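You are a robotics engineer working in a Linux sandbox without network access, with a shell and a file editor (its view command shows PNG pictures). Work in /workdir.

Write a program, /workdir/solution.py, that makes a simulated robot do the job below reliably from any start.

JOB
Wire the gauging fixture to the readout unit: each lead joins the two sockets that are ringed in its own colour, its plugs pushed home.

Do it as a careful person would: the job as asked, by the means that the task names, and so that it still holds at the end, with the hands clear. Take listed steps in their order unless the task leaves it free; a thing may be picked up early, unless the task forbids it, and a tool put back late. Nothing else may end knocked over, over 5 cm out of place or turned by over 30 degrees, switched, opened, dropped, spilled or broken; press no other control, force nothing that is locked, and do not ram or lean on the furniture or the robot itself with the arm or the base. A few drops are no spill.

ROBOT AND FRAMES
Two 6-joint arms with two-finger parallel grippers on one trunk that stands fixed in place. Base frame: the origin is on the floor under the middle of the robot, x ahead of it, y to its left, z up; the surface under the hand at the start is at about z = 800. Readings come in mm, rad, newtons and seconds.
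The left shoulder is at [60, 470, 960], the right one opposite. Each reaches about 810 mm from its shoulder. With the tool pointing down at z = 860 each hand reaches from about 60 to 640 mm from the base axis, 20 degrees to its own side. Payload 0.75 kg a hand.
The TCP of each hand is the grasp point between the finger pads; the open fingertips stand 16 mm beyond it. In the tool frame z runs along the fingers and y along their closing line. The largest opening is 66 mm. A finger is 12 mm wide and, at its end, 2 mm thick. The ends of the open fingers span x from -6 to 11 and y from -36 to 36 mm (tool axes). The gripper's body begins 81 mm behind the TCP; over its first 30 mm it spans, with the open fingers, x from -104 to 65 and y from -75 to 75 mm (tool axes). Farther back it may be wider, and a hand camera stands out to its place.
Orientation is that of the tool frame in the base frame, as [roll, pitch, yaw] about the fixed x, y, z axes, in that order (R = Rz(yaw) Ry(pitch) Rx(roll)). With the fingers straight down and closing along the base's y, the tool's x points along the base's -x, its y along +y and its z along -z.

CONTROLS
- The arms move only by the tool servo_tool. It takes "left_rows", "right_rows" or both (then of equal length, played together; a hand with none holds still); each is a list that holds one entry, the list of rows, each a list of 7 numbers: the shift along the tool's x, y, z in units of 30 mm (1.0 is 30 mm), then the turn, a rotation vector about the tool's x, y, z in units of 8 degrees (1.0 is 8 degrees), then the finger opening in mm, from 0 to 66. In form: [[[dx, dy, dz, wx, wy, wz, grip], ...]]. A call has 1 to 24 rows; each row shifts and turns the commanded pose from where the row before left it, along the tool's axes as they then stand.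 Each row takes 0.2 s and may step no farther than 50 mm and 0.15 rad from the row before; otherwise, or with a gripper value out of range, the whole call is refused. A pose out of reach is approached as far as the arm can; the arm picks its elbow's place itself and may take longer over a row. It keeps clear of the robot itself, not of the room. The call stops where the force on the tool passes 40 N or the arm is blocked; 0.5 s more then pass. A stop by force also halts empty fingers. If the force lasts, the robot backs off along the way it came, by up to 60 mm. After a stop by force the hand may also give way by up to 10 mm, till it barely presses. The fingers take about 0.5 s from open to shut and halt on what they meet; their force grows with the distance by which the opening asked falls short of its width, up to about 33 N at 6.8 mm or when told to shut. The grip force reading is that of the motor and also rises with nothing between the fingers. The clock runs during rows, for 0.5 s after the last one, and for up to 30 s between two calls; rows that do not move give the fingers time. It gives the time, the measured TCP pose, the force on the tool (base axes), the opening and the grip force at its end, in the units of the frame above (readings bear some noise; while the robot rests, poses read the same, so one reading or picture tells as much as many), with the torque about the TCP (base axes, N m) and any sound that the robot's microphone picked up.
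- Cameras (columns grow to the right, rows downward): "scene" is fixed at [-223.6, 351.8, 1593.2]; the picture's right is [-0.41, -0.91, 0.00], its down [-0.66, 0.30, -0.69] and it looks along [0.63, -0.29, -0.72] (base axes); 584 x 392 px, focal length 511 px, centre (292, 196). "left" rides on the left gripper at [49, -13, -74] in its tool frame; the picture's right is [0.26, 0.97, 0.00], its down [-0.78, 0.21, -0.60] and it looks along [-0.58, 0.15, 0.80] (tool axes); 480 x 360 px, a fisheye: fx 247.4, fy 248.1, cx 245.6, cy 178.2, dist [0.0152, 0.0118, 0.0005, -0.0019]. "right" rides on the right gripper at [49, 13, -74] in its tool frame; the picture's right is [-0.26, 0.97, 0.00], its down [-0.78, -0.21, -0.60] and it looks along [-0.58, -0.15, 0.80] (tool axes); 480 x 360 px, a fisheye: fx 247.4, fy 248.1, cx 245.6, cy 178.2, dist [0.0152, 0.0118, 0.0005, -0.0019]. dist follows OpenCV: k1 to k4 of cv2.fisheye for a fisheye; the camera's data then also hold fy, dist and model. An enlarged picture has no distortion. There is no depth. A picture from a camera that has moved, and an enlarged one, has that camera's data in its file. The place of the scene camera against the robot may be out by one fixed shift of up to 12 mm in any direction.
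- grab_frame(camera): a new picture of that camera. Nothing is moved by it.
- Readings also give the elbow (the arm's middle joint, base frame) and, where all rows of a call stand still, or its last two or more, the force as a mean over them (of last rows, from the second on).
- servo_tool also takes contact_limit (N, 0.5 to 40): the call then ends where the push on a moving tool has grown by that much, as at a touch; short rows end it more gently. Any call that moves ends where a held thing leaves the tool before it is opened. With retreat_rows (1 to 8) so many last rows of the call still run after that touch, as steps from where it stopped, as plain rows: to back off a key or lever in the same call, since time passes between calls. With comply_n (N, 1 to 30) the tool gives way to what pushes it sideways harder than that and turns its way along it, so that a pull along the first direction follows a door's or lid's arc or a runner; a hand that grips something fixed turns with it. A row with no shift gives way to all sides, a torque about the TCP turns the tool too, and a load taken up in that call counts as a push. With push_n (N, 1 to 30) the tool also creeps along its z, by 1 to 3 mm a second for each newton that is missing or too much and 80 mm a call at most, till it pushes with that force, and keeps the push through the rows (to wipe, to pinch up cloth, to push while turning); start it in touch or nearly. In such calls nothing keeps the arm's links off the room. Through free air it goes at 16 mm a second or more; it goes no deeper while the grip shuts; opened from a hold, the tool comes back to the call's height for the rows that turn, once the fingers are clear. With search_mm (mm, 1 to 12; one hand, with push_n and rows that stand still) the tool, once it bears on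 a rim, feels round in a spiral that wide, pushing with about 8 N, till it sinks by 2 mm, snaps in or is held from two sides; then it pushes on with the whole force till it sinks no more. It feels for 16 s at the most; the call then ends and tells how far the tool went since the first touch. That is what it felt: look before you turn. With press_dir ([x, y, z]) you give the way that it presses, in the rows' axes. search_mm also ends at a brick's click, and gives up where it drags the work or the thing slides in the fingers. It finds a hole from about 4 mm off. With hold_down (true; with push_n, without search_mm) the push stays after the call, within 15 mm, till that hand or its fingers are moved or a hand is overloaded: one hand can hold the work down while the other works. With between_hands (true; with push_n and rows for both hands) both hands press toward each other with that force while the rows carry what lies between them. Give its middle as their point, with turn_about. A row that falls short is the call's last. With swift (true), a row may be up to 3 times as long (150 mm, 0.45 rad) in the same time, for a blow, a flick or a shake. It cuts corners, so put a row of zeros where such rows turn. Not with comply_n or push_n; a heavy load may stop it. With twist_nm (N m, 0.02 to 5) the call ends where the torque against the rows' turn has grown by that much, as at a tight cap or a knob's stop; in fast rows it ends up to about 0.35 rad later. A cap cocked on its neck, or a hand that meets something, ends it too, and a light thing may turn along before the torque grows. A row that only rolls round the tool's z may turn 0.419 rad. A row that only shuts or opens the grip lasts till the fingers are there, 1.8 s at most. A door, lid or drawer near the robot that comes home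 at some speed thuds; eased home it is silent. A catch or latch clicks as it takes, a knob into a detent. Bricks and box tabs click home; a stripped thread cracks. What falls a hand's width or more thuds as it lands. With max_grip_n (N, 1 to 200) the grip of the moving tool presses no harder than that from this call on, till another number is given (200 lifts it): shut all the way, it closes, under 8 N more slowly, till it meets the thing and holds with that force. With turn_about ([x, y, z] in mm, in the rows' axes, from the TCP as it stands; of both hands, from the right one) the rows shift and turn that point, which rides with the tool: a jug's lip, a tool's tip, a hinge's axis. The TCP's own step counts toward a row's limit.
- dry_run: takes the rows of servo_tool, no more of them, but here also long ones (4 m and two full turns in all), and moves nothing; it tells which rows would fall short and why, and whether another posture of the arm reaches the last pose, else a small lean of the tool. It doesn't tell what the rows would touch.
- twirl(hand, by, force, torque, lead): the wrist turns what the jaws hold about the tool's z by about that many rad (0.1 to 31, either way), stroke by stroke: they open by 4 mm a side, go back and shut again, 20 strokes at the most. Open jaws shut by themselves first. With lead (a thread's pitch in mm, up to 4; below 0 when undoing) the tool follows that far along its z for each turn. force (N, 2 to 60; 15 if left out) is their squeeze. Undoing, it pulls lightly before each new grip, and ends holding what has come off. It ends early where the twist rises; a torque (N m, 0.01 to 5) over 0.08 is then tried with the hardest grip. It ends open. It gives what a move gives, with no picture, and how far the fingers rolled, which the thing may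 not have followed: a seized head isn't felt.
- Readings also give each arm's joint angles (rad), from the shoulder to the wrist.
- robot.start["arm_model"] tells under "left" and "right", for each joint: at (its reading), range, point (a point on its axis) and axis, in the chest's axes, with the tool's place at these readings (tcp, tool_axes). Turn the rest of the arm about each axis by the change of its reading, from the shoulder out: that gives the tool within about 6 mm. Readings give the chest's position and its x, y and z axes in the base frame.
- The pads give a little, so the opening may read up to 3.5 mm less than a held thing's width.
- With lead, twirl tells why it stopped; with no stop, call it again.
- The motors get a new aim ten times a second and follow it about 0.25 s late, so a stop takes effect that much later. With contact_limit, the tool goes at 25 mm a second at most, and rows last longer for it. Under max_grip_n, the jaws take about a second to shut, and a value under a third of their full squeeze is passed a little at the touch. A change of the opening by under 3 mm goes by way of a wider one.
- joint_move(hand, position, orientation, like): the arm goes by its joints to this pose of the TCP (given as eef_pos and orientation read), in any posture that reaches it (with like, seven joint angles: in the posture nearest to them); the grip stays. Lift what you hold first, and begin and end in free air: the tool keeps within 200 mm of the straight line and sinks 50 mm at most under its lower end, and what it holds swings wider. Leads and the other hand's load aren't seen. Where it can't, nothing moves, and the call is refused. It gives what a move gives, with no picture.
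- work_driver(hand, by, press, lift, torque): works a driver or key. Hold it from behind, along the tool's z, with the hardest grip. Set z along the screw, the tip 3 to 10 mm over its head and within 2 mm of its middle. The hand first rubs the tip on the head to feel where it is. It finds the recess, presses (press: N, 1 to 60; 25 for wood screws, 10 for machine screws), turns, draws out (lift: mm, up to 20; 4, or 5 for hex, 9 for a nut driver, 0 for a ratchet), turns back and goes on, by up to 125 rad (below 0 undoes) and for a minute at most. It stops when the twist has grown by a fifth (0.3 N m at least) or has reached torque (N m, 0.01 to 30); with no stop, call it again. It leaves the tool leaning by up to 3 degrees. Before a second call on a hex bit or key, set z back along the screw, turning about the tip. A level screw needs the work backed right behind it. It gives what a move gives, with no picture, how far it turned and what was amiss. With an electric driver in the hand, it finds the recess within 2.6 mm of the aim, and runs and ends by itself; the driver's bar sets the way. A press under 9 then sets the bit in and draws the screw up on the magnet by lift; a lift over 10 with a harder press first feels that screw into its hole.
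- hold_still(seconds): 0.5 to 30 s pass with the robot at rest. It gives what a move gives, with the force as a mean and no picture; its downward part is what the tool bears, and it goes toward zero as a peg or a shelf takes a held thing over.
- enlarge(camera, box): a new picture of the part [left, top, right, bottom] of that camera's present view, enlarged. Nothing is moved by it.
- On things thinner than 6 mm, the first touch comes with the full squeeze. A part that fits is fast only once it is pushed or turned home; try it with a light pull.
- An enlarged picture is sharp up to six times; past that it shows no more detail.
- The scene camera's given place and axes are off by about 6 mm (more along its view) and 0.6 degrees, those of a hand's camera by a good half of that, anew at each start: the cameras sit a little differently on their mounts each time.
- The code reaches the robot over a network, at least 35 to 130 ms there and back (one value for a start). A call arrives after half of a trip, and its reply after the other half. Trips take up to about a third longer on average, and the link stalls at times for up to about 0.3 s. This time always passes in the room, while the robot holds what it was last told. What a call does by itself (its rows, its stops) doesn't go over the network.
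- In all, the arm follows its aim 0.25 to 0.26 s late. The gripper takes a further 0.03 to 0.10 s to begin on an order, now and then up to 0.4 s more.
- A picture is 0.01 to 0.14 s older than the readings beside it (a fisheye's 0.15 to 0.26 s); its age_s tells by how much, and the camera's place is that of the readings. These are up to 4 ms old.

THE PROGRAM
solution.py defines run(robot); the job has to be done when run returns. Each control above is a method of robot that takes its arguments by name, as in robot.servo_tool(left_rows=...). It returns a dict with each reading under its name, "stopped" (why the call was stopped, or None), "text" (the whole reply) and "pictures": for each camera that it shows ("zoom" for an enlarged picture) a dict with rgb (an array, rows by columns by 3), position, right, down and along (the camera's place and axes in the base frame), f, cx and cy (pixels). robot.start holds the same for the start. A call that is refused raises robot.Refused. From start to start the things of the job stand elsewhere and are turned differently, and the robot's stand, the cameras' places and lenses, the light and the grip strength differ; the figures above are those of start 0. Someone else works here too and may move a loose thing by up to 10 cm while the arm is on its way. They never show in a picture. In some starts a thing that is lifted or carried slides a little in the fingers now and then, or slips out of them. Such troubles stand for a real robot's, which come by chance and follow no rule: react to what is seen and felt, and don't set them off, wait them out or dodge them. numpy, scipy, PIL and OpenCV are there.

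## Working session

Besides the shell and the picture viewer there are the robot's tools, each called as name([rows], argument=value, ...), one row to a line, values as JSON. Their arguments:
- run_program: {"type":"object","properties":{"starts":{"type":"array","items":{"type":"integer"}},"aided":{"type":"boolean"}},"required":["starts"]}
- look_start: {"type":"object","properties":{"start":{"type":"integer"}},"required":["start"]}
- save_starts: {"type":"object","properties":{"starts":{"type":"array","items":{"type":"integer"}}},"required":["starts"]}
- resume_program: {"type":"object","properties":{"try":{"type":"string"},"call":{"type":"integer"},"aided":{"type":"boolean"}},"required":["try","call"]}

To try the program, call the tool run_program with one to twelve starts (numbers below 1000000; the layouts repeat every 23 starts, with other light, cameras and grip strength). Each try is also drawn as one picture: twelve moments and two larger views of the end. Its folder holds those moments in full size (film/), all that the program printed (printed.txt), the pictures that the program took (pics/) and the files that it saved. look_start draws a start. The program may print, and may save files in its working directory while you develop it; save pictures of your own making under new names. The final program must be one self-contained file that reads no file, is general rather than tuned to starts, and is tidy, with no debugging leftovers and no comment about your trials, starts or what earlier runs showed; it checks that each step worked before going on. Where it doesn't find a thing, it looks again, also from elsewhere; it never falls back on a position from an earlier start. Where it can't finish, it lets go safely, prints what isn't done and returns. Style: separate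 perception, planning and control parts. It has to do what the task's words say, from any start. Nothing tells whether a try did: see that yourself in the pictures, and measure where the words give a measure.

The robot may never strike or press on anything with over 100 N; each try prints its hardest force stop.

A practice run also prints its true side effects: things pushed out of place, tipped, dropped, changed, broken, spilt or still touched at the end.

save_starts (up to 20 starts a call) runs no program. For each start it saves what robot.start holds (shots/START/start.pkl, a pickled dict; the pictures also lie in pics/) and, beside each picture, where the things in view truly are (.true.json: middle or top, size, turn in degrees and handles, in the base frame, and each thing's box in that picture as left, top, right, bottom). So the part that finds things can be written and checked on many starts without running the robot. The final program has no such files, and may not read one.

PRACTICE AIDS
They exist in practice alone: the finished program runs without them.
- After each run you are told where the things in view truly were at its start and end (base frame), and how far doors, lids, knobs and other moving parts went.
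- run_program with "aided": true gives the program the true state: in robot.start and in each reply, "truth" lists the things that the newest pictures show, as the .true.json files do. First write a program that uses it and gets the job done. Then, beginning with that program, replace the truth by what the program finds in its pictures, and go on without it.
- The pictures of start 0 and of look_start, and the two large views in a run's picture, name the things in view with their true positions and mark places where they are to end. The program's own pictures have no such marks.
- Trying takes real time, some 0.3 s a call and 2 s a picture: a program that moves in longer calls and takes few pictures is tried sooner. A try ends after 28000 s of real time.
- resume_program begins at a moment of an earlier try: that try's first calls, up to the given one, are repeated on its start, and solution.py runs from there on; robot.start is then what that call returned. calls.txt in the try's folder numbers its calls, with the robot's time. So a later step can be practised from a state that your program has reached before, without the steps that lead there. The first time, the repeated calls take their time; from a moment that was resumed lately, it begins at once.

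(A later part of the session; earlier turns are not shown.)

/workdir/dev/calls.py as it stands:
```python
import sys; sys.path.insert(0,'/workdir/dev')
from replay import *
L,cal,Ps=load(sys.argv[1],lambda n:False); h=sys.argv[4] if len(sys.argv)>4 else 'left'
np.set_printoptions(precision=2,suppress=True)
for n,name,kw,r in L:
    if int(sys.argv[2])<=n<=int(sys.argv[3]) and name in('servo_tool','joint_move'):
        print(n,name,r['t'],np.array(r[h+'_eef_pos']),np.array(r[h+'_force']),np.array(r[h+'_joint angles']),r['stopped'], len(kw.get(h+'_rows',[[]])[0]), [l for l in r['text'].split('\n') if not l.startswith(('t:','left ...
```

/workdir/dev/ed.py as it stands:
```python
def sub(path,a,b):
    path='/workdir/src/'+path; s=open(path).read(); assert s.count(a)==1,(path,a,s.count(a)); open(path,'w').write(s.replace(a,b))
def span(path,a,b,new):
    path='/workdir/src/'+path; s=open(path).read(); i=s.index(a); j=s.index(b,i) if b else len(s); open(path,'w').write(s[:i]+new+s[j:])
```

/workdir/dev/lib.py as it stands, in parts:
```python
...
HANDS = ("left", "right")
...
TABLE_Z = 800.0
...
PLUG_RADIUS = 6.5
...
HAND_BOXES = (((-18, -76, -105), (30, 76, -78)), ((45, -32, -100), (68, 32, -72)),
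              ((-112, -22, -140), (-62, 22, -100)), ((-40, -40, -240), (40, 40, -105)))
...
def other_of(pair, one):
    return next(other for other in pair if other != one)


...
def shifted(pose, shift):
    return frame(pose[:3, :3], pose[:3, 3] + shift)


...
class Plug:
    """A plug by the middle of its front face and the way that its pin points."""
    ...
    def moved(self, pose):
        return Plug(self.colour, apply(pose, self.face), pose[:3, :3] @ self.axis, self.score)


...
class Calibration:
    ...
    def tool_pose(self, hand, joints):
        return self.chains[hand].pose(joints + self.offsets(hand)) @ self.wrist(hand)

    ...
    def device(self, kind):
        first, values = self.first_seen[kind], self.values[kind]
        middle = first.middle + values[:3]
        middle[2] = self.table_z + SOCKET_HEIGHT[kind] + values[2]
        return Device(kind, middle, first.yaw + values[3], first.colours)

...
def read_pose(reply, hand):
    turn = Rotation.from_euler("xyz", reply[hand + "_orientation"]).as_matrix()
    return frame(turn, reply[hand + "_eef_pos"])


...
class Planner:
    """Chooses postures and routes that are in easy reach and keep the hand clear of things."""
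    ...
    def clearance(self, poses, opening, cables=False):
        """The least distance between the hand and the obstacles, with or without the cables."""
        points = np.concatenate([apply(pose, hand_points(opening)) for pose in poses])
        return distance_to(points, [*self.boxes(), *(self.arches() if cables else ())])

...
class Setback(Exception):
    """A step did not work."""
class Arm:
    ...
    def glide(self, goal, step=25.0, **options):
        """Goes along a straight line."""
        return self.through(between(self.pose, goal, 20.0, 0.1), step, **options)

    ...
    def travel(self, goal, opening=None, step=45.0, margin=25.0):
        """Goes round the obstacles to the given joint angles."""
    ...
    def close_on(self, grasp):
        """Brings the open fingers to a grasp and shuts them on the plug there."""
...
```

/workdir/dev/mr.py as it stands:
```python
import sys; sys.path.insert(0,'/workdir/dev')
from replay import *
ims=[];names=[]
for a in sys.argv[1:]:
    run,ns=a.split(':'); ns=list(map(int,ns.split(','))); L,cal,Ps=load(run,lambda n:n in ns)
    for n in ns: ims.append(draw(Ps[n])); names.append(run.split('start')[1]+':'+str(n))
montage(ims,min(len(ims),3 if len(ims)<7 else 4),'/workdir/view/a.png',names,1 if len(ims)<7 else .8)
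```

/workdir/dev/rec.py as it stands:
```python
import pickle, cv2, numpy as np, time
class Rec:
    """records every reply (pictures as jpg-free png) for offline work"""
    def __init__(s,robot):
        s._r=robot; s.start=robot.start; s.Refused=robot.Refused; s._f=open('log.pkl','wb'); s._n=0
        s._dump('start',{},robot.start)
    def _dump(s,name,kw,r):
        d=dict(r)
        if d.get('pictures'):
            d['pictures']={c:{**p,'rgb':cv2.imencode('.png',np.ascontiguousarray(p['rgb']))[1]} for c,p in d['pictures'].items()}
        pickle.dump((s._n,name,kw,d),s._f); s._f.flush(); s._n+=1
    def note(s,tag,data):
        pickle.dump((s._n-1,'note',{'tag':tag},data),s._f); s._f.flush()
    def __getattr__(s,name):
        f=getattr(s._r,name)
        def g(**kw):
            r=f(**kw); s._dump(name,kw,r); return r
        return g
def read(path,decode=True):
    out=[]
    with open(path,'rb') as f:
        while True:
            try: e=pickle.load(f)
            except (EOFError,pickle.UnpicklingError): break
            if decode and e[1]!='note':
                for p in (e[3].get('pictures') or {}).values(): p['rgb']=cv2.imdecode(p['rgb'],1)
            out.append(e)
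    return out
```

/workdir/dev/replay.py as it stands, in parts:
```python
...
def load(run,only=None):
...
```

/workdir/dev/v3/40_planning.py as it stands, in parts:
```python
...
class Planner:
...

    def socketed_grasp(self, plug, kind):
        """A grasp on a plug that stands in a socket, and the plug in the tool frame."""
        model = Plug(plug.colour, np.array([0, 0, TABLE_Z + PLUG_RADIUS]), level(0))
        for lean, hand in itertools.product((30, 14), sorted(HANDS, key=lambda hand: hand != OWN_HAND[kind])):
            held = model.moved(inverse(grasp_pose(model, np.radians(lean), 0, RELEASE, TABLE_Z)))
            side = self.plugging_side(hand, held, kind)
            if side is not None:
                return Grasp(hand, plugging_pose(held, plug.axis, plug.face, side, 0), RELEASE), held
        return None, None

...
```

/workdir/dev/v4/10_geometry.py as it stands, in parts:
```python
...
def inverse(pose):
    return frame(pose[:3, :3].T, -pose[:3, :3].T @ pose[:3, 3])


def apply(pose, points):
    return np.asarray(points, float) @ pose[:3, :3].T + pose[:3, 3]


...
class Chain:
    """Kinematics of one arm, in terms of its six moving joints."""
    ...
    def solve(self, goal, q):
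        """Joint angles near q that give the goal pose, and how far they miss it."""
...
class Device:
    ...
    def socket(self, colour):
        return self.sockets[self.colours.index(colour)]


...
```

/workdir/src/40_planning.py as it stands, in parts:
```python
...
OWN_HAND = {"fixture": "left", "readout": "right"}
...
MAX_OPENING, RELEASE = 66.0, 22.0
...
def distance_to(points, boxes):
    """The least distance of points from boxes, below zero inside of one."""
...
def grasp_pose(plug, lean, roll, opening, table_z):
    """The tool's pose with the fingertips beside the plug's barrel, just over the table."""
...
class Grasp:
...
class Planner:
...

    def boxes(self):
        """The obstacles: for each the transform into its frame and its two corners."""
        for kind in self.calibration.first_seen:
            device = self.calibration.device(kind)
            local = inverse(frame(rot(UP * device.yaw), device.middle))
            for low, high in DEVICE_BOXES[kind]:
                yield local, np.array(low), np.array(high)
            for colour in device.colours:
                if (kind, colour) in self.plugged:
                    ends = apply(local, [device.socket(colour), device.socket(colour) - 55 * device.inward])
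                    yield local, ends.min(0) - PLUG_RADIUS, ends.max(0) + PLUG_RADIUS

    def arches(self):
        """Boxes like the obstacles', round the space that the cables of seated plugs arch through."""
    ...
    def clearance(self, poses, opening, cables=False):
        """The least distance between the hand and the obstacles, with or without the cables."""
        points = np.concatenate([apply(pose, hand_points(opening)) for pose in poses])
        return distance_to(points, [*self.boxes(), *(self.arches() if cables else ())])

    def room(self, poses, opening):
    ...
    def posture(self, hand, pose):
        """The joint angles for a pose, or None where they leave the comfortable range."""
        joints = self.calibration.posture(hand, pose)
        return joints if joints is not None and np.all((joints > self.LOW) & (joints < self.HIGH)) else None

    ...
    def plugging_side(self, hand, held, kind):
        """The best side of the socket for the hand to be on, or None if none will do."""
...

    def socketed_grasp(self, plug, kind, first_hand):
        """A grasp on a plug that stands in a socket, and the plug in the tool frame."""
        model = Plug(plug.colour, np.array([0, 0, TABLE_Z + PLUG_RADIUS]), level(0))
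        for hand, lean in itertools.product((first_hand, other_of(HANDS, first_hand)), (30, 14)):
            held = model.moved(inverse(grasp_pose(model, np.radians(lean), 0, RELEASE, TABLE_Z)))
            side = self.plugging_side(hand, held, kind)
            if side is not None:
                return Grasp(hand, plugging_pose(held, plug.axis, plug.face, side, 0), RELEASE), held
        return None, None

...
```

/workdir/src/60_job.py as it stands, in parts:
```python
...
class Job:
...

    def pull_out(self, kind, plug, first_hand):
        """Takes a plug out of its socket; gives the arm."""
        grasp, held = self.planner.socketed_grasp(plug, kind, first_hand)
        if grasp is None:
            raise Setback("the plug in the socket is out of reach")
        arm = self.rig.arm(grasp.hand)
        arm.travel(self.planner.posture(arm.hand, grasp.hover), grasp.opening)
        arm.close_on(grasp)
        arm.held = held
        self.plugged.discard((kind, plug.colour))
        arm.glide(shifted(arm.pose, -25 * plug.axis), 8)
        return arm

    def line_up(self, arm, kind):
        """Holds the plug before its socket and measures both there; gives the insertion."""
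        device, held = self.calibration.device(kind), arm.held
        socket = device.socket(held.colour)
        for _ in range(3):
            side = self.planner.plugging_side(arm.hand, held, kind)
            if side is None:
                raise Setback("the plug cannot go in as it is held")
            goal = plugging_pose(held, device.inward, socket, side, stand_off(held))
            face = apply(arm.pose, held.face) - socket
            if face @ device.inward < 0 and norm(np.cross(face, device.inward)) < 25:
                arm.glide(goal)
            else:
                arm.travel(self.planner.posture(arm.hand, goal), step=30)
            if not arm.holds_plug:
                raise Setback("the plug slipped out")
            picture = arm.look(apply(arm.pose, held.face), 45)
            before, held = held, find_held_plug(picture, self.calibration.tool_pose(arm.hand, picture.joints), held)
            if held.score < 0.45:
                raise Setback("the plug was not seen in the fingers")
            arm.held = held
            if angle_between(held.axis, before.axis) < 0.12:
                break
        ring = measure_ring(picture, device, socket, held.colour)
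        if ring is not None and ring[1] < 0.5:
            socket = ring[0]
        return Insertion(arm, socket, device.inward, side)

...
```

run_program(starts=[487,510,556])

```text
start 487: the program ran to its end; ended at 1534 s after 657 calls; force stops 1, the hardest at 40 N; side effects: none; picture: runs/032_start487/film.png
truly, at the start (base frame, mm): green lead middle [363.0, 123.0, 802.0]; green plug middle [362.0, 372.0, 806.0], turned -1.0 degrees; green plug middle [356.0, -125.0, 806.0], turned 179.0 degrees; red lead middle [398.0, 226.0, 797.0]; red plug middle [474.0, 444.0, 807.0], turned -8.0 degrees; red plug middle [296.0, 93.0, 701.0], turned 137.0 degrees; blue lead middle [409.0, 97.0, 802.0]; blue plug middle [408.0, 342.0, 806.0], turned -6.0 degrees; blue plug middle [419.0, -147.0, 806.0], turned 177.0 degrees; yellow lead middle [403.0, 37.0, 805.0]; yellow plug middle [383.0, 269.0, 807.0], turned 15.0 degrees; yellow plug middle [364.0, -202.0, 806.0], turned 170.0 degrees; drill bush middle [434.0, -240.0, 815.0], turned -90.0 degrees; thumb nut middle [373.0, -280.0, 807.0], turned -90.0 degrees; drill bush middle [470.0, -240.0, 815.0], turned -90.0 degrees; drill bush middle [434.0, -276.0, 815.0], turned -90.0 degrees
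truly, at the end (base frame, mm): green lead middle [478.0, 100.0, 856.0]; green plug middle [528.0, 235.0, 882.0], turned 41.0 degrees; green plug middle [477.0, -74.0, 830.0], turned -92.0 degrees; red lead middle [450.0, 147.0, 839.0]; red plug middle [528.0, 315.0, 882.0], turned -4.0 degrees; red plug middle [478.0, -35.0, 830.0], turned -90.0 degrees; blue lead middle [477.0, 80.0, 857.0]; blue plug middle [528.0, 195.0, 881.0], turned -123.0 degrees; blue plug middle [478.0, 5.0, 830.0], turned -91.0 degrees; yellow lead middle [473.0, 147.0, 843.0]; yellow plug middle [528.0, 274.0, 882.0], turned 172.0 degrees; yellow plug middle [478.0, 45.0, 830.0], turned -91.0 degrees; shaft blank middle [374.0, -480.0, 819.0], turned 90.0 degrees; bush plate middle [438.0, -480.0, 806.0], turned -88.0 degrees; vee block middle [432.0, -685.0, 815.0], turned -12.0 degrees; thumb nut middle [373.0, -280.0, 807.0], turned -90.0 degrees
truly, parts that move: dial needle turns from 0 (shut) to 576 (open) degrees: -0.1 at the start, -0.1 to -0.1 on the way, -0.1 at the end; dial plunger slides from 0 (shut) to 8 (open) mm: -0 at the start, -0 to -0 on the way, -0 at the end; dial arm turns from 0 (shut) to 100 (open) degrees: -0 at the start, -0 to -0 on the way, -0 at the end; lid of the gauge case turns from 0 (shut) to 105 (open) degrees: -0 at the start, -0 to -0 on the way, -0 at the end
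red at the readout: the fingers did not get beside the plug
red at the readout: the fingers did not get beside the plug
yellow at the fixture: the plug slipped out as it was lifted
yellow at the fixture: the plug slipped out
yellow at the fixture: the plug slipped out
All four leads are connected.

start 510: the program ran to its end; ended at 637 s after 303 calls; force stops 0; side effects: none; picture: runs/032_start510/film.png
truly, at the start (base frame, mm): green lead middle [363.0, 123.0, 802.0]; green plug middle [362.0, 372.0, 806.0], turned -1.0 degrees; green plug middle [356.0, -125.0, 806.0], turned 179.0 degrees; red lead middle [398.0, 226.0, 797.0]; red plug middle [474.0, 444.0, 807.0], turned -8.0 degrees; red plug middle [295.0, 94.0, 701.0], turned 136.0 degrees; blue lead middle [409.0, 97.0, 802.0]; blue plug middle [408.0, 342.0, 806.0], turned -6.0 degrees; blue plug middle [419.0, -147.0, 806.0], turned 177.0 degrees; yellow lead middle [403.0, 37.0, 805.0]; yellow plug middle [383.0, 269.0, 807.0], turned 15.0 degrees; yellow plug middle [364.0, -202.0, 806.0], turned 170.0 degrees; drill bush middle [434.0, -240.0, 815.0], turned -90.0 degrees; drill bush middle [470.0, -240.0, 815.0], turned -90.0 degrees; thumb nut middle [373.0, -280.0, 807.0], turned -90.0 degrees; drill bush middle [434.0, -276.0, 815.0], turned -90.0 degrees
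truly, at the end (base frame, mm): green lead middle [444.0, 81.0, 860.0]; green plug middle [478.0, -75.0, 830.0], turned -87.0 degrees; red lead middle [442.0, 144.0, 862.0]; red plug middle [528.0, 315.0, 881.0], turned -9.0 degrees; red plug middle [478.0, -35.0, 830.0], turned -93.0 degrees; blue lead middle [449.0, 112.0, 843.0]; blue plug middle [528.0, 195.0, 881.0], turned -54.0 degrees; blue plug middle [478.0, 5.0, 830.0], turned -92.0 degrees; yellow lead middle [483.0, 141.0, 847.0]; yellow plug middle [478.0, 45.0, 830.0], turned -90.0 degrees; shaft blank middle [374.0, -480.0, 819.0], turned 90.0 degrees; bush plate middle [438.0, -480.0, 806.0], turned -89.0 degrees; vee block middle [432.0, -685.0, 815.0], turned -12.0 degrees; thumb nut middle [373.0, -280.0, 807.0], turned -90.0 degrees; drill bush middle [434.0, -276.0, 815.0], turned -90.0 degrees; drill bush middle [470.0, -276.0, 815.0], turned -90.0 degrees
truly, parts that move: dial needle turns from 0 (shut) to 576 (open) degrees: -0.1 at the start, -0.1 to -0.1 on the way, -0.1 at the end; dial arm turns from 0 (shut) to 100 (open) degrees: -0 at the start, -0 to -0 on the way, -0 at the end; dial plunger slides from 0 (shut) to 8 (open) mm: -0 at the start, -0 to -0 on the way, -0 at the end; right bench drawer slides from 0 (shut) to 340 (open) mm: 0 at the start, 0 to 0 on the way, 0 at the end
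All four leads are connected.

start 556: the program ran to its end; ended at 657 s after 304 calls; force stops 0; side effects: none; picture: runs/032_start556/film.png
truly, at the start (base frame, mm): green lead middle [363.0, 123.0, 802.0]; green plug middle [362.0, 372.0, 806.0], turned -1.0 degrees; green plug middle [356.0, -125.0, 806.0], turned 179.0 degrees; red lead middle [398.0, 226.0, 797.0]; red plug middle [474.0, 444.0, 807.0], turned -8.0 degrees; red plug middle [295.0, 94.0, 701.0], turned 136.0 degrees; blue lead middle [409.0, 97.0, 802.0]; blue plug middle [408.0, 342.0, 806.0], turned -6.0 degrees; blue plug middle [419.0, -147.0, 806.0], turned 177.0 degrees; yellow lead middle [403.0, 37.0, 805.0]; yellow plug middle [383.0, 269.0, 807.0], turned 15.0 degrees; yellow plug middle [364.0, -202.0, 806.0], turned 170.0 degrees; drill bush middle [434.0, -240.0, 815.0], turned -90.0 degrees; drill bush middle [470.0, -240.0, 815.0], turned -90.0 degrees; thumb nut middle [373.0, -280.0, 807.0], turned -90.0 degrees; drill bush middle [434.0, -276.0, 815.0], turned -90.0 degrees
truly, at the end (base frame, mm): green lead middle [469.0, 85.0, 859.0]; green plug middle [528.0, 235.0, 881.0], turned 21.0 degrees; green plug middle [478.0, -75.0, 830.0], turned -97.0 degrees; red lead middle [446.0, 144.0, 856.0]; red plug middle [528.0, 315.0, 881.0], turned -9.0 degrees; red plug middle [478.0, -35.0, 830.0], turned -90.0 degrees; blue lead middle [455.0, 121.0, 843.0]; blue plug middle [528.0, 195.0, 881.0], turned 2.0 degrees; blue plug middle [478.0, 5.0, 830.0], turned -98.0 degrees; yellow lead middle [485.0, 142.0, 845.0]; yellow plug middle [528.0, 275.0, 881.0], turned 165.0 degrees; yellow plug middle [478.0, 45.0, 830.0], turned -88.0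 degrees; shaft blank middle [374.0, -480.0, 819.0], turned 90.0 degrees; bush plate middle [438.0, -480.0, 806.0], turned -88.0 degrees; vee block middle [432.0, -685.0, 815.0], turned -12.0 degrees; thumb nut middle [373.0, -280.0, 807.0], turned -90.0 degrees
truly, parts that move: dial needle turns from 0 (shut) to 576 (open) degrees: -0.1 at the start, -0.1 to -0.1 on the way, -0.1 at the end; dial arm turns from 0 (shut) to 100 (open) degrees: -0 at the start, -0 to -0 on the way, -0 at the end; dial plunger slides from 0 (shut) to 8 (open) mm: -0 at the start, -0 to -0 on the way, -0 at the end; right bench drawer slides from 0 (shut) to 340 (open) mm: 0 at the start, 0 to 0 on the way, 0 at the end
All four leads are connected.
```

```bash
cd /workdir && F() { grep -v -e ' press ' -e 'socketed' -e 'find_held' -e ' fit ' -e learn -e ' enter ' -e snap -e 'note_plugs' -e 'settle -> [01]' $1 | cut -c1-170; }; F runs/032_start487/my.txt | awk '$1>140'; echo; F runs/032_start510/my.txt | awk '$1>140' | grep -e way -e connect -e take -e False
```

```text
148 329.8 leads_in_the_way <y [384.2 301.8 808.2] h110 p0 s0.67> -> {'blue'} 
150 332.5 leads_in_the_way <y [383.1 301.  808.2] h113 p0 s0.75> -> {'blue'} 
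152 336.2 leads_in_the_way <b [414.7 352.5 808. ] h83 p-1 s0.69> -> {'yellow'} 
154 339.3 close_in <b [414.7 352.5 808. ] h83 p-1 s0.69> fixture 21.00 -> [<b [415.  352.9 807.5] h84 p-1 s0.85> <G l o21 lean30 roll0>] 
158 344.8 take -> None <b [17.1  0.5 21.2] h-0 p31 s0.85>11.6
160 349.5 line_up -> <I <b [19.7  0.5 20.4] h1 p26 s0.82> d[ 0.1 -0.3  0. ] side[-0.41, 0.91, 0.0]> 
169 360.8 connect fixture blue -> None 
174 372.6 close_in <y [383.1 301.  808.2] h113 p0 s0.75> fixture 21.00 -> [<y [381.3 286.  807.6] h86 p-0 s0.87> <G l o21 lean30 roll0>] 
178 377.3 settle -> 2.17 [ 0.8 -0.   2.1]
180 380.1 take -> None <y [16.9  0.5 21.5] h-0 p30 s0.87>11.9
183 386.8 line_up -> <I <y [19.2 -0.1 21.7] h-1 p29 s1.00> d[ 0.5 -0.8  0. ] side[-0.41, 0.91, 0.0]> 
190 395.7 connect fixture yellow -> None 
190 395.7 finish_leads fixture red -> None 
192 400.8 leads_in_the_way <r [474.8 455.3 808. ] h80 p-0 s0.61> -> set() 
197 408.1 close_in <r [474.8 455.3 808. ] h80 p-0 s0.61> fixture 21.00 -> [<r [465.  376.2 807.6] h93 p-1 s0.89> <G l o21 lean30 roll6>] 
201 413.1 take SETBACK the fingers did not get beside the plug
201 413.1 lay_anew SETBACK the fingers did not get beside the plug
246 538.4 finish_leads fixture red -> None 
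248 540.6 leads_in_the_way <r [466.6 376.7 808.6] h93 p1 s0.85> -> set() 
251 552.2 close_in <r [466.6 376.7 808.6] h93 p1 s0.85> fixture 21.00 -> [<r [465.9 376.3 808.1] h94 p-1 s0.92> <G l o21 lean30 roll6>] 
255 557.1 take SETBACK the fingers did not get beside the plug
255 557.1 lay_anew SETBACK the fingers did not get beside the plug
301 683.6 finish_leads fixture red -> None 
303 685.9 leads_in_the_way <r [466.8 376.7 808.5] h93 p1 s0.92> -> set() 
307 698.2 close_in <r [466.8 376.7 808.5] h93 p1 s0.92> fixture 17.00 -> [<r [465.9 376.3 807.9] h94 p-1 s0.92> <G l o17 lean30 roll6>] 
308 699.9    ! servo_tool  pop
313 705.6 take -> None <r [16.9 -1.4 23.4] h1 p31 s0.92>11.6
313 705.6 hoist -> [[ 1.   0.4  0.7 -0.   0.6 -0.7] [ 1.   0.3  1.  -0.   0.6 -0.7] [ 0.8  0.1  1.5 -0.   1.1 -0.7]] left[array([ 406.2,  -55.9, 1333.9]), array([ 406.2, 
323 735.4 line_up -> <I <r [18.4  0.  23. ] h-0 p28 s1.00> d[ 0.5 -0.6  0. ] side[-0.41, 0.91, 0.0]> 
336 751.1 lay_anew readout red 17.00 -> None 
342 770.7 leads_in_the_way <r [349.3 -60.9 808.2] h-106 p-0 s0.59> -> set() 
345 779.4 close_in <r [349.3 -60.9 808.2] h-106 p-0 s0.59> readout 25.00 -> [<r [347.5 -61.3 806.8] h-107 p1 s0.95> <G r o25 lean14 roll-6>] 
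349 785.1 take -> None <r [19.3 -0.4 17. ] h-0 p13 s0.95>11.9
351 789.9 line_up -> <I <r [19.7 -0.1 17.4] h-0 p16 s1.00> d[0. 0. 0.] side[0.0, 0.0, 1.0]> 
361 802.7 connect readout red -> None 
363 807.9 close_in <g [ 354.5 -139.8  807.6] h-92 p-1 s0.74> readout 21.00 -> [<g [ 354.8 -140.2  807.3] h-90 p-1 s0.93> <G r o21 lean30 roll0>] 
368 814.5 take -> None <g [17.7  0.1 20.7] h0 p31 s0.93>11.6
370 819.6 line_up -> <I <g [18.9  0.2 21.4] h0 p30 s0.92> d[ 0.  -0.4  0.4] side[0.0, 0.0, 1.0]> 
379 831.1 connect readout green -> None 
385 847.3 close_in <g [361.  384.4 808.2] h89 p1 s0.89> fixture 21.00 -> [<g [357.6 367.8 807.5] h90 p-1 s0.85> <G l o21 lean30 roll0>] 
389 852.9 take -> None <g [16.7 -0.2 20.9] h-0 p31 s0.85>11.9
392 860.6 line_up -> <I <g [18.6  0.1 20.5] h0 p30 s0.94> d[ 0.4 -0.3  0. ] side[-0.99, -0.11, 0.0]> 
401 871.8 connect fixture green -> None 
407 885.1 inspect fixture -> None [('fixture', 'yellow')]
411 898.9 inspect readout -> None [('fixture', 'yellow')]
414 905.2 close_in <y [ 588.9 -379.8  808.5] h-21 p1 s0.43> fixture 21.00 -> [None None] 
428 951.2 close_in <y [480.6 202.5 808.4] h-96 p1 s0.52> fixture 21.00 -> [<y [482.3 203.1 809.6] h-93 p3 s0.66> <G l o21 lean27 roll-24>] 
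433 957.7    ! servo_tool stopped in row 1 (left hand): the force on the tool passed its limit at 40 N (the readings are from after the stop); the commanded pose is now t
434 958.8 take SETBACK the plug slipped out as it was lifted
441 970.1 close_in <y [482.3 203.1 809.6] h-93 p3 s0.66> fixture 21.00 -> [<y [478.4 233.  807.6] h-103 p0 s0.90> <G l o21 lean20 roll-24>] 
446 977.2 take -> None <y [16.7  0.9 24.8] h1 p21 s0.90>11.6
448 984.5 line_up SETBACK the plug slipped out
490 1104.0 finish_leads readout yellow -> None 
497 1125.7 pull_out readout <y [489.5  43.4 831.2] h0 p0 s0.00> left ->  [11.9, 65.6]
497 1125.7 hoist -> [[ 0.3 -0.2  1.1 -0.   1.4 -1.8] [ 0.4 -0.1  1.2 -0.   1.6 -1.8] [ 0.8  0.   1.5 -0.   1.1 -1.8]] left[array([ 408.9,  355.4, 1335.8]), array([ 409.7,
498 1131.3    ! servo_tool  pop
506 1155.1 line_up SETBACK the plug slipped out
506 1155.1 lay_anew SETBACK the plug slipped out
514 1178.1 close_in <y [388.9 305.8 807.8] h-136 p-0 s0.74> fixture 25.00 -> [<y [389.2 306.6 807.7] h-137 p0 s0.85> <G l o25 lean30 roll-6>] 
518 1183.5 take -> None <y [16.5 -1.1 22.1] h0 p30 s0.85>11.9
523 1194.1 line_up -> <I <y [18.8 -0.1 17.4] h-1 p20 s0.96> d[0.8 0.3 0. ] side[-0.99, -0.11, 0.0]> 
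532 1205.5 connect fixture yellow -> None 
534 1209.6 inspect fixture -> None [('readout', 'yellow')]
541 1229.7 inspect readout -> None [('readout', 'yellow')]
579 1338.8 finish_leads fixture yellow -> None 
585 1352.1    ! servo_tool  pop
585 1352.1 pull_out fixture <y [526.1 273.9 868.7] h-180 p-90 s0.00> right ->  [11.9, 65.6]
585 1352.1 hoist -> [[ 1.   0.4  0.7 -0.   0.6  2.2] [ 1.   0.3  1.  -0.   0.6  2.2] [ 0.8  0.1  1.5 -0.   1.1  2.2]] left[array([ 402.9,  -58.3, 1337.2]), array([ 403.5,
595 1382.9 line_up -> <I <y [18.2  0.9 23.4] h2 p35 s0.88> d[-0.9  0.2  0. ] side[-0.99, -0.11, 0.0]> 
602 1392.1 lay_anew readout yellow 21.00 -> None 
615 1421.2 close_in <y [ 588.  -379.9  808.2] h-22 p0 s0.44> readout 21.00 -> [None None] 
630 1472.0 close_in <y [397.3  68.7 808. ] h-33 p0 s0.84> readout 21.00 -> [<y [396.3  68.  806.9] h-34 p-4 s0.92> <G r o21 lean21 roll-18>] 
634 1477.8 take -> None <y [15.4 -1.2 21.6] h1 p26 s0.92>11.6
636 1483.2 line_up -> <I <y [18.2  0.2 21.5] h0 p25 s0.82> d[ 0.  -0.3 -0.9] side[0.0, -0.26, 0.97]> 
639 1486.4 settle -> 2.73 [ 0.7 -1.5 -2.2]
647 1497.2 connect readout yellow -> None 
651 1511.2 inspect fixture -> None []
655 1524.5 inspect readout -> None []
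657 1533.9 cpu 119

151 336.1 leads_in_the_way <y [380.6 299.5 806.6] h120 p-0 s0.64> -> set() 
153 339.1 leads_in_the_way <y [380.5 298.8 806.3] h120 p-0 s0.80> -> set() 
159 348.6 take -> None <y [17.3  1.1 21.8] h0 p31 s0.85>11.7
175 372.1 connect fixture yellow -> None 
178 381.1 leads_in_the_way <b [415.1 353.7 806.6] h84 p-0 s0.70> -> set() 
180 383.4 leads_in_the_way <b [414.5 354.  806.9] h85 p1 s0.89> -> set() 
188 402.1 take -> None <b [16.9  0.2 20.5] h-0 p31 s0.92>11.7
198 419.9 connect fixture blue -> None 
201 428.8 leads_in_the_way <r [475.1 455.6 806.7] h78 p-0 s0.64> -> set() 
210 441.6 take -> None <r [17.6 -0.4 19.7] h-0 p21 s0.97>11.7
237 506.9 leads_in_the_way <r [353.5 -53.7 806.6] h-101 p-1 s0.83> -> set() 
244 522.2 take -> None <r [18.2  0.6 14. ] h0 p6 s0.98>11.7
256 540.0 connect readout red -> None 
262 551.2 take -> None <g [17.6  0.  22.3] h-0 p31 s0.92>11.7
273 568.4 connect readout green -> None 
283 590.1 take -> None <g [17.1  0.8 20.3] h-0 p30 s0.92>11.7
295 610.3 connect fixture green -> None 
```

```bash
cd /workdir && grep -e '^20[01] ' -e '^255 ' -e '^43[0-4] ' runs/032_start487/my.txt | cut -c1-150; python dev/calls.py 032_start487 197 202 left | cut -c1-200; python dev/calls.py 032_start487 307 310 left | cut -c1-200; python dev/mr.py 032_start487:152,192,197,307,428,441
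```

```text
201 413.1 settle -> 19.88 [  5.9 -19.1  18.2]
201 413.1 take SETBACK the fingers did not get beside the plug
201 413.1 lay_anew SETBACK the fingers did not get beside the plug
255 557.1 settle -> 19.91 [  9.4 -14.2  18.7]
255 557.1 take SETBACK the fingers did not get beside the plug
255 557.1 lay_anew SETBACK the fingers did not get beside the plug
432 956.8 settle -> 0.96 [ 1.3 -0.2  0.8]
433 957.7    ! servo_tool stopped in row 1 (left hand): the force on the tool passed its limit at 40 N (the readings are from after the stop); the com
434 958.8 take SETBACK the plug slipped out as it was lifted
198 servo_tool 409.9 [471.5 326.2 840.5] [ 0.4 -8.4 13.3] [ 0.57  0.56  0.    1.62 -0.58  1.2  -0.7 ] None 4 ["left joints allow a turn about the tool's z of: [2.269, -3.665]"]
199 servo_tool 411.1 [474.4 324.7 838.1] [-5.5 -4.2 24.2] [ 0.57  0.56  0.    1.63 -0.58  1.18 -0.68] None 3 ["left joints allow a turn about the tool's z of: [2.269, -3.665]"]
200 servo_tool 412.1 [474.4 326.  838. ] [-2.5 -7.3 27.8] [ 0.57  0.56  0.    1.63 -0.58  1.18 -0.68] None 2 ["left joints allow a turn about the tool's z of: [2.269, -3.665]"]
201 servo_tool 413.1 [474.8 327.8 837.9] [-2.  -9.2 30.8] [ 0.56  0.56  0.    1.63 -0.58  1.18 -0.68] None 2 ["left joints allow a turn about the tool's z of: [2.269, -3.665]"]
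202 servo_tool 414.4 [464.2 324.6 858.2] [ 0.4 -0.5 -4. ] [ 0.57  0.53  0.    1.6  -0.54  1.28 -0.73] None 4 ["left joints allow a turn about the tool's z of: [2.269, -3.665]"]
308 servo_tool 699.9 [474.5 340.7 837.7] [0.6 0.1 4.7] [ 0.54  0.57  0.    1.62 -0.58  1.21 -0.7 ] None 4 ["left joints allow a turn about the tool's z of: [2.269, -3.665]", 'heard: pop']
309 servo_tool 700.9 [472.9 347.3 820.8] [-5.1  1.8 10.5] [ 0.52  0.6   0.    1.64 -0.57  1.18 -0.69] None 2 ["left joints allow a turn about the tool's z of: [2.269, -3.665]"]
310 servo_tool 701.9 [473.1 347.2 820.8] [-1.7 -0.4 10.1] [ 0.52  0.6   0.    1.64 -0.57  1.18 -0.69] None 2 ["left joints allow a turn about the tool's z of: [2.269, -3.665]"]
```

View /workdir/view/a.png

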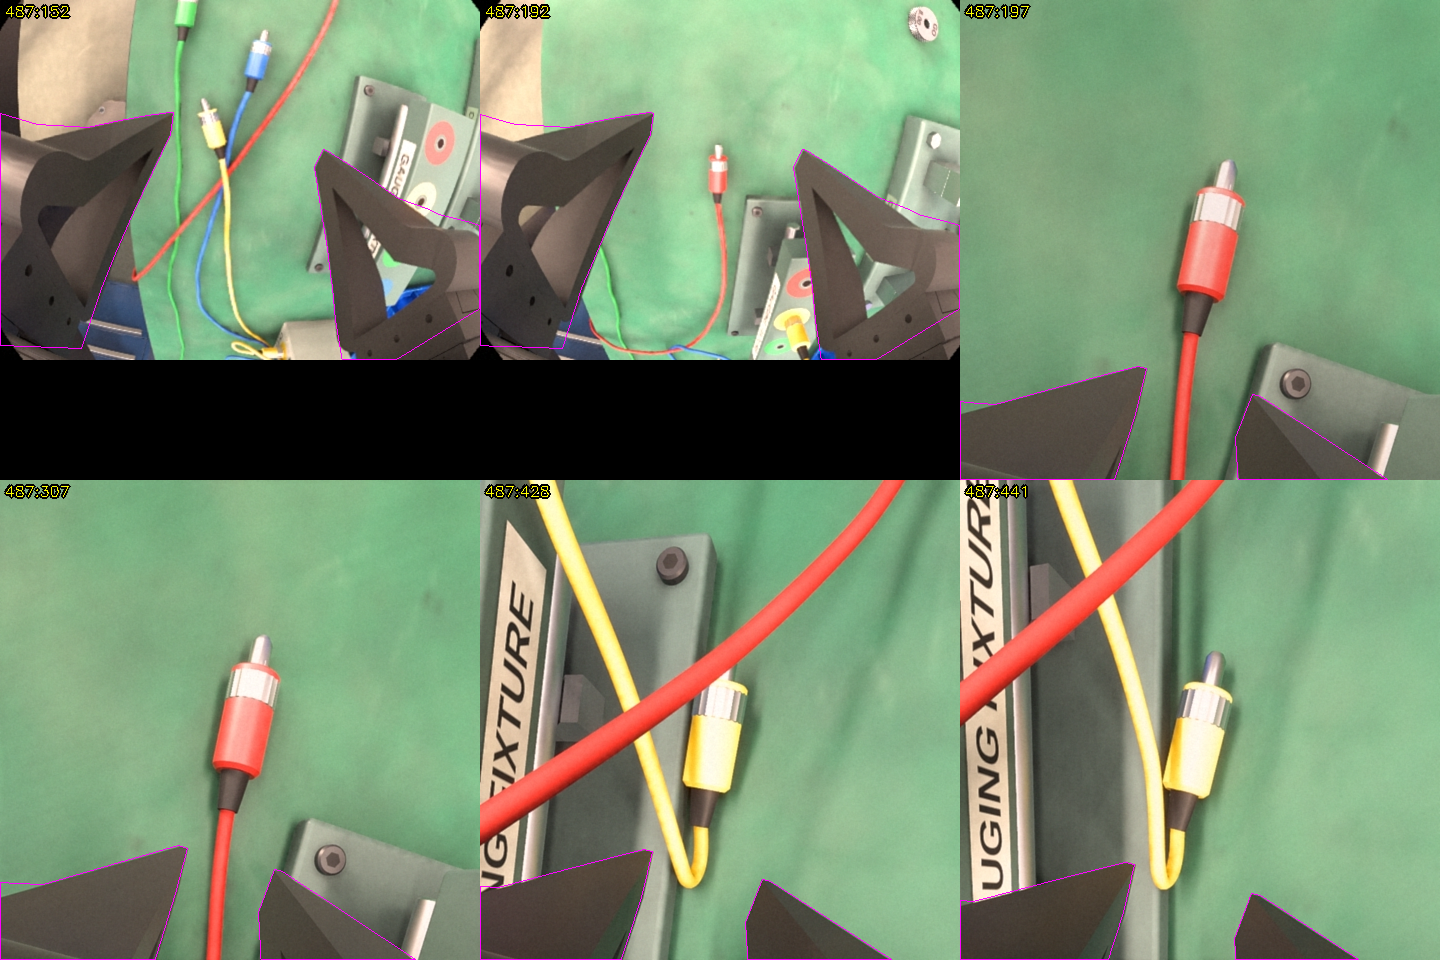

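```bash
cd /workdir/dev && cat > t4.py <<'E'
from replay import *
def at(run,ns,hand,kind,cols):
    L,cal,Ps=load(run,lambda n:False); pl=Planner(cal); pl.plugged={(kind,c) for c in cols}
    for e in L:
        if e[0] in ns:
            r=e[3]; ch=cal.chains[hand]; q=ch.solve(read_pose(r,hand),np.array(r[hand+'_joint angles'])[Chain.JOINTS])[0]; T=cal.tool_pose(hand,q); d=cal.device(kind)
            print(e[0],T[:3,3],'F',r[hand+'_force'],'w',r[hand+'_width'],'clear',round(pl.clearance([T],r[hand+'_width']),1),round(pl.clearance([T],r[hand+'_width'],True),1),*[f"{c[0]} {apply(inverse(T),np.array([d.socket(c)-k*d.inward for k in (26,36,55)])).round().tolist()}" for c in cols])
at('032_start487',[198,199,200,201,253,255,308,309,310],'left','fixture',['yellow','blue'])
at('032_start487',[430,431,432,433,434],'left','fixture',['red','green'])
at('031_start510',[381,382,383,384],'left','readout',['red','blue'])
E
python t4.py; grep -n "def hand_points" -A22 ../src/10_geometry.py;  grep -n "def finger_corners" -A12 ../src/10_geometry.py
```

```text
198 [467.1 329.8 839.6] F [0.4, -8.4, 13.3] w 20.7 clear 1.0 -24.8 y [[-27.0, 65.0, -69.0], [-22.0, 67.0, -77.0], [-12.0, 69.0, -94.0]] b [[-96.0, 64.0, -108.0], [-91.0, 65.0, -117.0], [-82.0, 68.0, -133.0]]
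199 [470.  328.4 837.2] F [-5.5, -4.2, 24.2] w 20.7 clear 2.7 -24.0 y [[-26.0, 63.0, -69.0], [-22.0, 65.0, -78.0], [-13.0, 68.0, -94.0]] b [[-97.0, 61.0, -107.0], [-92.0, 62.0, -116.0], [-83.0, 65.0, -133.0]]
200 [470.  329.7 837.1] F [-2.5, -7.3, 27.8] w 20.7 clear 2.5 -25.1 y [[-28.0, 63.0, -70.0], [-23.0, 64.0, -79.0], [-14.0, 67.0, -95.0]] b [[-98.0, 61.0, -108.0], [-93.0, 62.0, -117.0], [-84.0, 65.0, -133.0]]
201 [470.4 331.4 837. ] F [-2.0, -9.2, 30.8] w 20.7 clear 2.2 -26.9 y [[-29.0, 62.0, -71.0], [-24.0, 64.0, -80.0], [-15.0, 67.0, -96.0]] b [[-99.0, 60.0, -110.0], [-94.0, 61.0, -118.0], [-85.0, 64.0, -135.0]]
253 [474.7 334.8 838.2] F [-1.7, -4.4, 23.4] w 21.1 clear 0.3 -28.1 y [[-32.0, 57.0, -72.0], [-27.0, 59.0, -81.0], [-18.0, 62.0, -97.0]] b [[-102.0, 54.0, -111.0], [-97.0, 56.0, -120.0], [-88.0, 59.0, -137.0]]
255 [474.9 336.3 837.5] F [3.4, -9.0, 29.5] w 21.1 clear 0.1 -26.5 y [[-33.0, 57.0, -74.0], [-29.0, 59.0, -82.0], [-20.0, 62.0, -99.0]] b [[-103.0, 54.0, -112.0], [-98.0, 55.0, -121.0], [-90.0, 58.0, -138.0]]
308 [469.9 344.1 836.8] F [0.6, 0.1, 4.7] w 17.3 clear 2.8 -28.7 y [[-38.0, 59.0, -80.0], [-33.0, 61.0, -89.0], [-24.0, 63.0, -105.0]] b [[-107.0, 55.0, -121.0], [-102.0, 56.0, -129.0], [-93.0, 59.0, -146.0]]
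309 [468.3 350.6 820.1] F [-5.1, 1.8, 10.5] w 17.3 clear 6.1 -25.8 y [[-36.0, 60.0, -99.0], [-31.0, 62.0, -108.0], [-22.0, 64.0, -124.0]] b [[-105.0, 55.0, -139.0], [-100.0, 56.0, -148.0], [-91.0, 58.0, -164.0]]
310 [468.5 350.5 820.1] F [-1.7, -0.4, 10.1] w 17.3 clear 6.0 -25.7 y [[-36.0, 60.0, -99.0], [-31.0, 61.0, -108.0], [-22.0, 63.0, -124.0]] b [[-105.0, 54.0, -139.0], [-100.0, 56.0, -148.0], [-91.0, 58.0, -165.0]]
430 [479.5 228.2 823.1] F [1.2, -0.3, 2.8] w 21.4 clear 4.0 -39.8 r [[-52.0, -67.0, -86.0], [-47.0, -72.0, -94.0], [-39.0, -79.0, -109.0]] g [[16.0, -72.0, -44.0], [21.0, -76.0, -52.0], [30.0, -83.0, -67.0]]
431 [478.7 229.1 822.1] F [2.2, -2.1, 4.3] w 22.4 clear 3.5 -40.0 r [[-53.0, -67.0, -86.0], [-48.0, -71.0, -94.0], [-40.0, -79.0, -109.0]] g [[15.0, -73.0, -45.0], [20.0, -77.0, -53.0], [28.0, -85.0, -68.0]]
432 [479.4 229.1 821.9] F [3.4, -1.3, 4.3] w 21.8 clear 3.2 -39.7 r [[-51.0, -68.0, -86.0], [-47.0, -72.0, -94.0], [-38.0, -80.0, -109.0]] g [[17.0, -72.0, -44.0], [21.0, -77.0, -52.0], [30.0, -84.0, -67.0]]
433 [479.3 228.1 826.7] F [-3.8, 1.6, 4.6] w 12.6 clear 5.9 -35.3 r [[-54.0, -67.0, -83.0], [-49.0, -71.0, -91.0], [-40.0, -79.0, -106.0]] g [[14.0, -71.0, -41.0], [19.0, -75.0, -49.0], [28.0, -83.0, -64.0]]
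434 [480.3 254.1 864. ] F [5.0, -1.4, -2.5] w 2.7 clear 14.3 -31.0 r [[-49.0, -51.0, -40.0], [-44.0, -55.0, -48.0], [-36.0, -63.0, -63.0]] g [[19.0, -55.0, 1.0], [24.0, -60.0, -7.0], [33.0, -67.0, -22.0]]
381 [422.  -35.8 879.6] F [-0.3, 2.3, 2.2] w 21.9 clear 28.9 10.1 r [[11.0, 1.0, 64.0], [3.0, 1.0, 59.0], [-14.0, 1.0, 50.0]] b [[11.0, -39.0, 64.0], [2.0, -39.0, 59.0], [-14.0, -39.0, 50.0]]
382 [463.7 -35.  838. ] F [-8.3, 12.3, 0.8] w 21.9 clear 3.1 -7.0 r [[-4.0, 1.0, 7.0], [-13.0, 1.0, 2.0], [-29.0, 1.0, -7.0]] b [[-4.0, -39.0, 7.0], [-13.0, -39.0, 2.0], [-29.0, -39.0, -7.0]]
383 [465.9 -38.4 838.8] F [-8.3, 12.9, 1.4] w 21.9 clear 2.2 -6.3 r [[-6.0, -2.0, 7.0], [-15.0, -2.0, 2.0], [-31.0, -2.0, -8.0]] b [[-7.0, -42.0, 7.0], [-15.0, -42.0, 2.0], [-32.0, -42.0, -8.0]]
384 [465.5 -38.6 844.5] F [-6.8, 10.3, -0.2] w 21.9 clear 2.1 -0.7 r [[-9.0, -2.0, 12.0], [-18.0, -2.0, 7.0], [-34.0, -2.0, -3.0]] b [[-9.0, -42.0, 12.0], [-17.0, -42.0, 7.0], [-34.0, -42.0, -3.0]]
121:def hand_points(opening):
122-    """Points all over the hand, in the tool frame."""
123-    fingers = [finger_corners(opening, side) for side in (-1, 1)]
124-    parts = [np.linspace(corners[:-1], corners[1:], 4).reshape(-1, 3) for corners in fingers]
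125-    parts.append(grid([-20, 0, 20], [0], np.arange(-70, -20, 10)))   # the gap behind the pads
126-    for low, high in HAND_BOXES:
127-        parts.append(grid(*[np.linspace(a, b, int((b - a) / 22) + 2) for a, b in zip(low, high)]))
128-    return np.concatenate(parts)
129-
130-
131-class Chain:
132-    """Kinematics of one arm, in terms of its six moving joints."""
133-
134-    JOINTS = [0, 1, 3, 4, 5, 6]
135-    WEIGHT = np.array([1, 1, 1, 200, 200, 200.0])
136-
137-    def __init__(self, start, hand):
138-        model = start["arm_model"][hand]
139-        chest = frame(np.array(start["chest axes"]).T, start["chest position"])
140-        self.home = np.array(model["at"])[self.JOINTS]
141-        self.range = np.array(model["range"])[self.JOINTS].T
142-        self.points = apply(chest, np.array(model["point"])[self.JOINTS])
143-        self.axes = unit(np.array(model["axis"])[self.JOINTS] @ chest[:3, :3].T)
114:def finger_corners(width, side):
115-    """The four corners of each cross section of one finger, from its tip backward."""
116-    corners = np.array([grid(xs, ys, [z]) for z, xs, ys in FINGER])
117-    return (corners + [0, width / 2, 0]) * [1, side, 1]
118-
119-
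120-@functools.lru_cache
121-def hand_points(opening):
122-    """Points all over the hand, in the tool frame."""
123-    fingers = [finger_corners(opening, side) for side in (-1, 1)]
124-    parts = [np.linspace(corners[:-1], corners[1:], 4).reshape(-1, 3) for corners in fingers]
125-    parts.append(grid([-20, 0, 20], [0], np.arange(-70, -20, 10)))   # the gap behind the pads
126-    for low, high in HAND_BOXES:
```

```bash
cd /workdir/dev && cat > t5.py <<'E'
from rec import read
import sys,glob,numpy as np
np.set_printoptions(precision=0,suppress=True)
def go(run,a,b,h):
    L=read(glob.glob(f'/workdir/runs/{run}')[0]+'/log.pkl',decode=False)
    for e in L:
        if a<=e[0]<=b and h+'_width' in e[3] and e[1]!='enlarge':
            r=e[3]; print(e[0],e[1][:6],r['t'],np.array(r[h+'_eef_pos']),'F',np.array(r[h+'_force']),'w',r[h+'_width'],r[h+'_grasp_force'],str(r['stopped'])[:60],r.get('heard',''))
go('032_start487',444,448,'left');go('032_start487',495,506,'left');go('031_start487',309,318,'left')
E
python t5.py; ls ../runs/032_start487/film
```

```text
444 servo_ 974.5 [475. 257. 818.] F [ 1. -0.  4.] w 22.1 0.4 None 
445 servo_ 975.9 [476. 257. 819.] F [ 1. -0.  7.] w 11.6 22.2 None 
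446 servo_ 977.2 [481. 281. 864.] F [-0. -1. -5.] w 11.6 22.2 None 
447 servo_ 983.0 [ 514.  262. 1030.] F [ 0. -1.  2.] w 2.7 21.9 None 
448 servo_ 984.5 [514. 259. 941.] F [ 1. -0.  3.] w 2.7 22.3 None 
495 servo_ 1122.4 [459.  40. 840.] F [-6.  8.  2.] w 21.8 0.1 None 
496 servo_ 1123.8 [460.  40. 840.] F [-6.  7.  2.] w 11.6 21.6 None 
497 servo_ 1125.7 [451.  45. 844.] F [ 17. -16.  -7.] w 11.9 21.5 None 
498 servo_ 1131.3 [ 490.  161. 1122.] F [ 1. -1. -4.] w 5.4 21.5 None pop
499 servo_ 1136.6 [ 409.  353. 1336.] F [-0. -1. -5.] w 5.4 21.8 None 
500 servo_ 1137.4 [ 408.  353. 1336.] F [-1. -1. -5.] w 5.4 21.9 None 
501 servo_ 1139.6 [ 408.  353. 1336.] F [-0. -1. -4.] w 5.4 22.1 None 
502 servo_ 1142.3 [ 411.  335. 1247.] F [1. 1. 2.] w 5.4 22.2 None 
503 servo_ 1144.5 [ 411.  335. 1247.] F [1. 0. 1.] w 5.4 22.4 None 
504 servo_ 1148.7 [ 407.  152. 1088.] F [0. 0. 3.] w 5.4 22.4 None 
505 servo_ 1150.8 [ 407.  151. 1087.] F [1. 0. 2.] w 5.4 21.6 None 
506 servo_ 1155.1 [431.  39. 841.] F [ 1. -1.  3.] w 5.4 22.4 None 
309 servo_ 675.4 [461.  40. 840.] F [-6.  6.  2.] w 11.9 22.2 None 
310 servo_ 677.4 [451.  44. 844.] F [ 17. -15.  -7.] w 12.2 22.4 None 
311 servo_ 682.9 [ 491.  156. 1108.] F [ 1. -1. -4.] w 5.4 21.7 None pop
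312 servo_ 688.3 [ 405.  349. 1335.] F [ 0. -2. -4.] w 5.8 22.0 None 
313 servo_ 690.4 [ 405.  350. 1335.] F [ 1. -2. -4.] w 5.8 21.7 None 
314 servo_ 693.3 [ 409.  332. 1246.] F [0. 1. 2.] w 5.8 22.1 None 
315 servo_ 695.5 [ 409.  331. 1246.] F [-1.  1.  0.] w 5.8 21.7 None 
316 servo_ 700.4 [ 409.  153. 1087.] F [0. 0. 2.] w 5.4 22.0 None 
317 servo_ 702.6 [ 409.  152. 1086.] F [ 2. -1.  3.] w 5.4 22.0 None 
318 servo_ 706.9 [431.  40. 839.] F [ 0. -1.  3.] w 5.4 21.4 None 
00_0s.png
01_50s.png
02_92s.png
03_153s.png
04_221s.png
05_367s.png
06_513s.png
07_750s.png
08_885s.png
09_1093s.png
10_1280s.png
11_1534s.png
```

```bash
cd /workdir && cat > /tmp/e.py <<'E'
import sys; sys.path.insert(0,'/workdir/dev')
from ed import *
sub('40_planning.py','''            for colour in device.colours:
                if (kind, colour) in self.plugged:
                    ends = apply(local, [device.socket(colour), device.socket(colour) - 55 * device.inward])
                    yield local, ends.min(0) - PLUG_RADIUS, ends.max(0) + PLUG_RADIUS
''','''            for colour in device.colours:
                if (kind, colour) in self.plugged:
                    ends = apply(local, self.seated(kind, colour))
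                    yield local, ends.min(0) - PLUG_RADIUS, ends.max(0) + PLUG_RADIUS
''')
sub('40_planning.py','''    def boxes(self):''','''    def seated(self, kind, colour):
        """Points along a plug in its socket and the stiff start of its cable."""
        device = self.calibration.device(kind)
        return Plug(colour, device.socket(colour), device.inward).at(np.linspace(0, -55, 6))

    def boxes(self):''')
sub('40_planning.py','''        return distance_to(points, [*self.boxes(), *(self.arches() if cables else ())])
''','''        parts = [(inverse(pose), *np.array(box)) for pose in poses for box in HAND_BOXES]
        plugs = np.reshape([self.seated(*socket) for socket in self.plugged], (-1, 3))
        return min(distance_to(points, [*self.boxes(), *(self.arches() if cables else ())]),
                   distance_to(plugs, parts) - PLUG_RADIUS if self.plugged else np.inf)
''')
sub('40_planning.py','''    def socketed_grasp(self, plug, kind, first_hand):''','''    def socketed_grasp(self, plug, kind):''')
sub('40_planning.py','''        for hand, lean in itertools.product((first_hand, other_of(HANDS, first_hand)), (30, 14)):
            held = model.moved(inverse(grasp_pose(model, np.radians(lean), 0, RELEASE, TABLE_Z)))
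            side = self.plugging_side(hand, held, kind)
            if side is not None:
                return Grasp(hand, plugging_pose''','''        for lean in np.radians([30, 14]):
            held = model.moved(inverse(grasp_pose(model, lean, 0, RELEASE, TABLE_Z)))
            side = self.plugging_side(OWN_HAND[kind], held, kind)
            if side is not None:
                return Grasp(OWN_HAND[kind], plugging_pose''')
span('60_job.py','    def pull_out','    def line_up','''    def pull_out(self, kind, plug):
        """Takes a plug out of its socket; gives the arm."""
        self.plugged.discard((kind, plug.colour))
        self.unseated[kind, plug.colour] = plug
        grasp, held = self.planner.socketed_grasp(plug, kind)
        if grasp is None:
            raise Setback("the plug in the socket is out of reach")
        arm = self.rig.arm(grasp.hand)
        arm.travel(self.planner.posture(arm.hand, grasp.hover), grasp.opening)
        arm.close_on(grasp)
        start = arm.pose
        arm.glide(shifted(start, -22 * plug.axis), 6, force=-4 * plug.axis)
        if (start - arm.pose)[:3, 3] @ plug.axis < 15:
            raise Setback("the plug did not come out")
        del self.unseated[kind, plug.colour]
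        arm.held = held
        return arm

''')
E
python /tmp/e.py; python dev/mr.py 032_start510:151,178,180,201,237 032_start556:178; grep leads_in runs/032_start556/my.txt | cut -c1-120
```

```text
 65 164.3 leads_in_the_way <y [ 364.5 -215.3  808. ] h-98 p-1 s0.54> -> set() 
 89 202.8 leads_in_the_way <b [ 416.8 -163.   808.3] h-93 p-1 s0.91> -> set() 
153 359.7 leads_in_the_way <y [386.  300.5 808.1] h109 p-0 s0.57> -> {'blue', 'red'} 
155 362.9 leads_in_the_way <b [410.  352.6 808.2] h82 p-0 s0.56> -> {'yellow'} 
157 365.5 leads_in_the_way <b [409.4 353.2 808.6] h84 p1 s0.85> -> {'yellow'} 
159 368.7 leads_in_the_way <y [384.  299.1 807.7] h112 p-1 s0.78> -> {'blue'} 
197 435.7 leads_in_the_way <r [474.2 454.9 808.1] h82 p-0 s0.75> -> set() 
240 529.4 leads_in_the_way <r [ 475.6 -106.4  807.7] h-88 p-3 s0.76> -> set() Traceback (most recent call last):
  File "/workdir/dev/mr.py", line 6, in <module>
    for n in ns: ims.append(draw(Ps[n])); names.append(run.split('start')[1]+':'+str(n))
                                 ~~^^^
KeyError: 178
```

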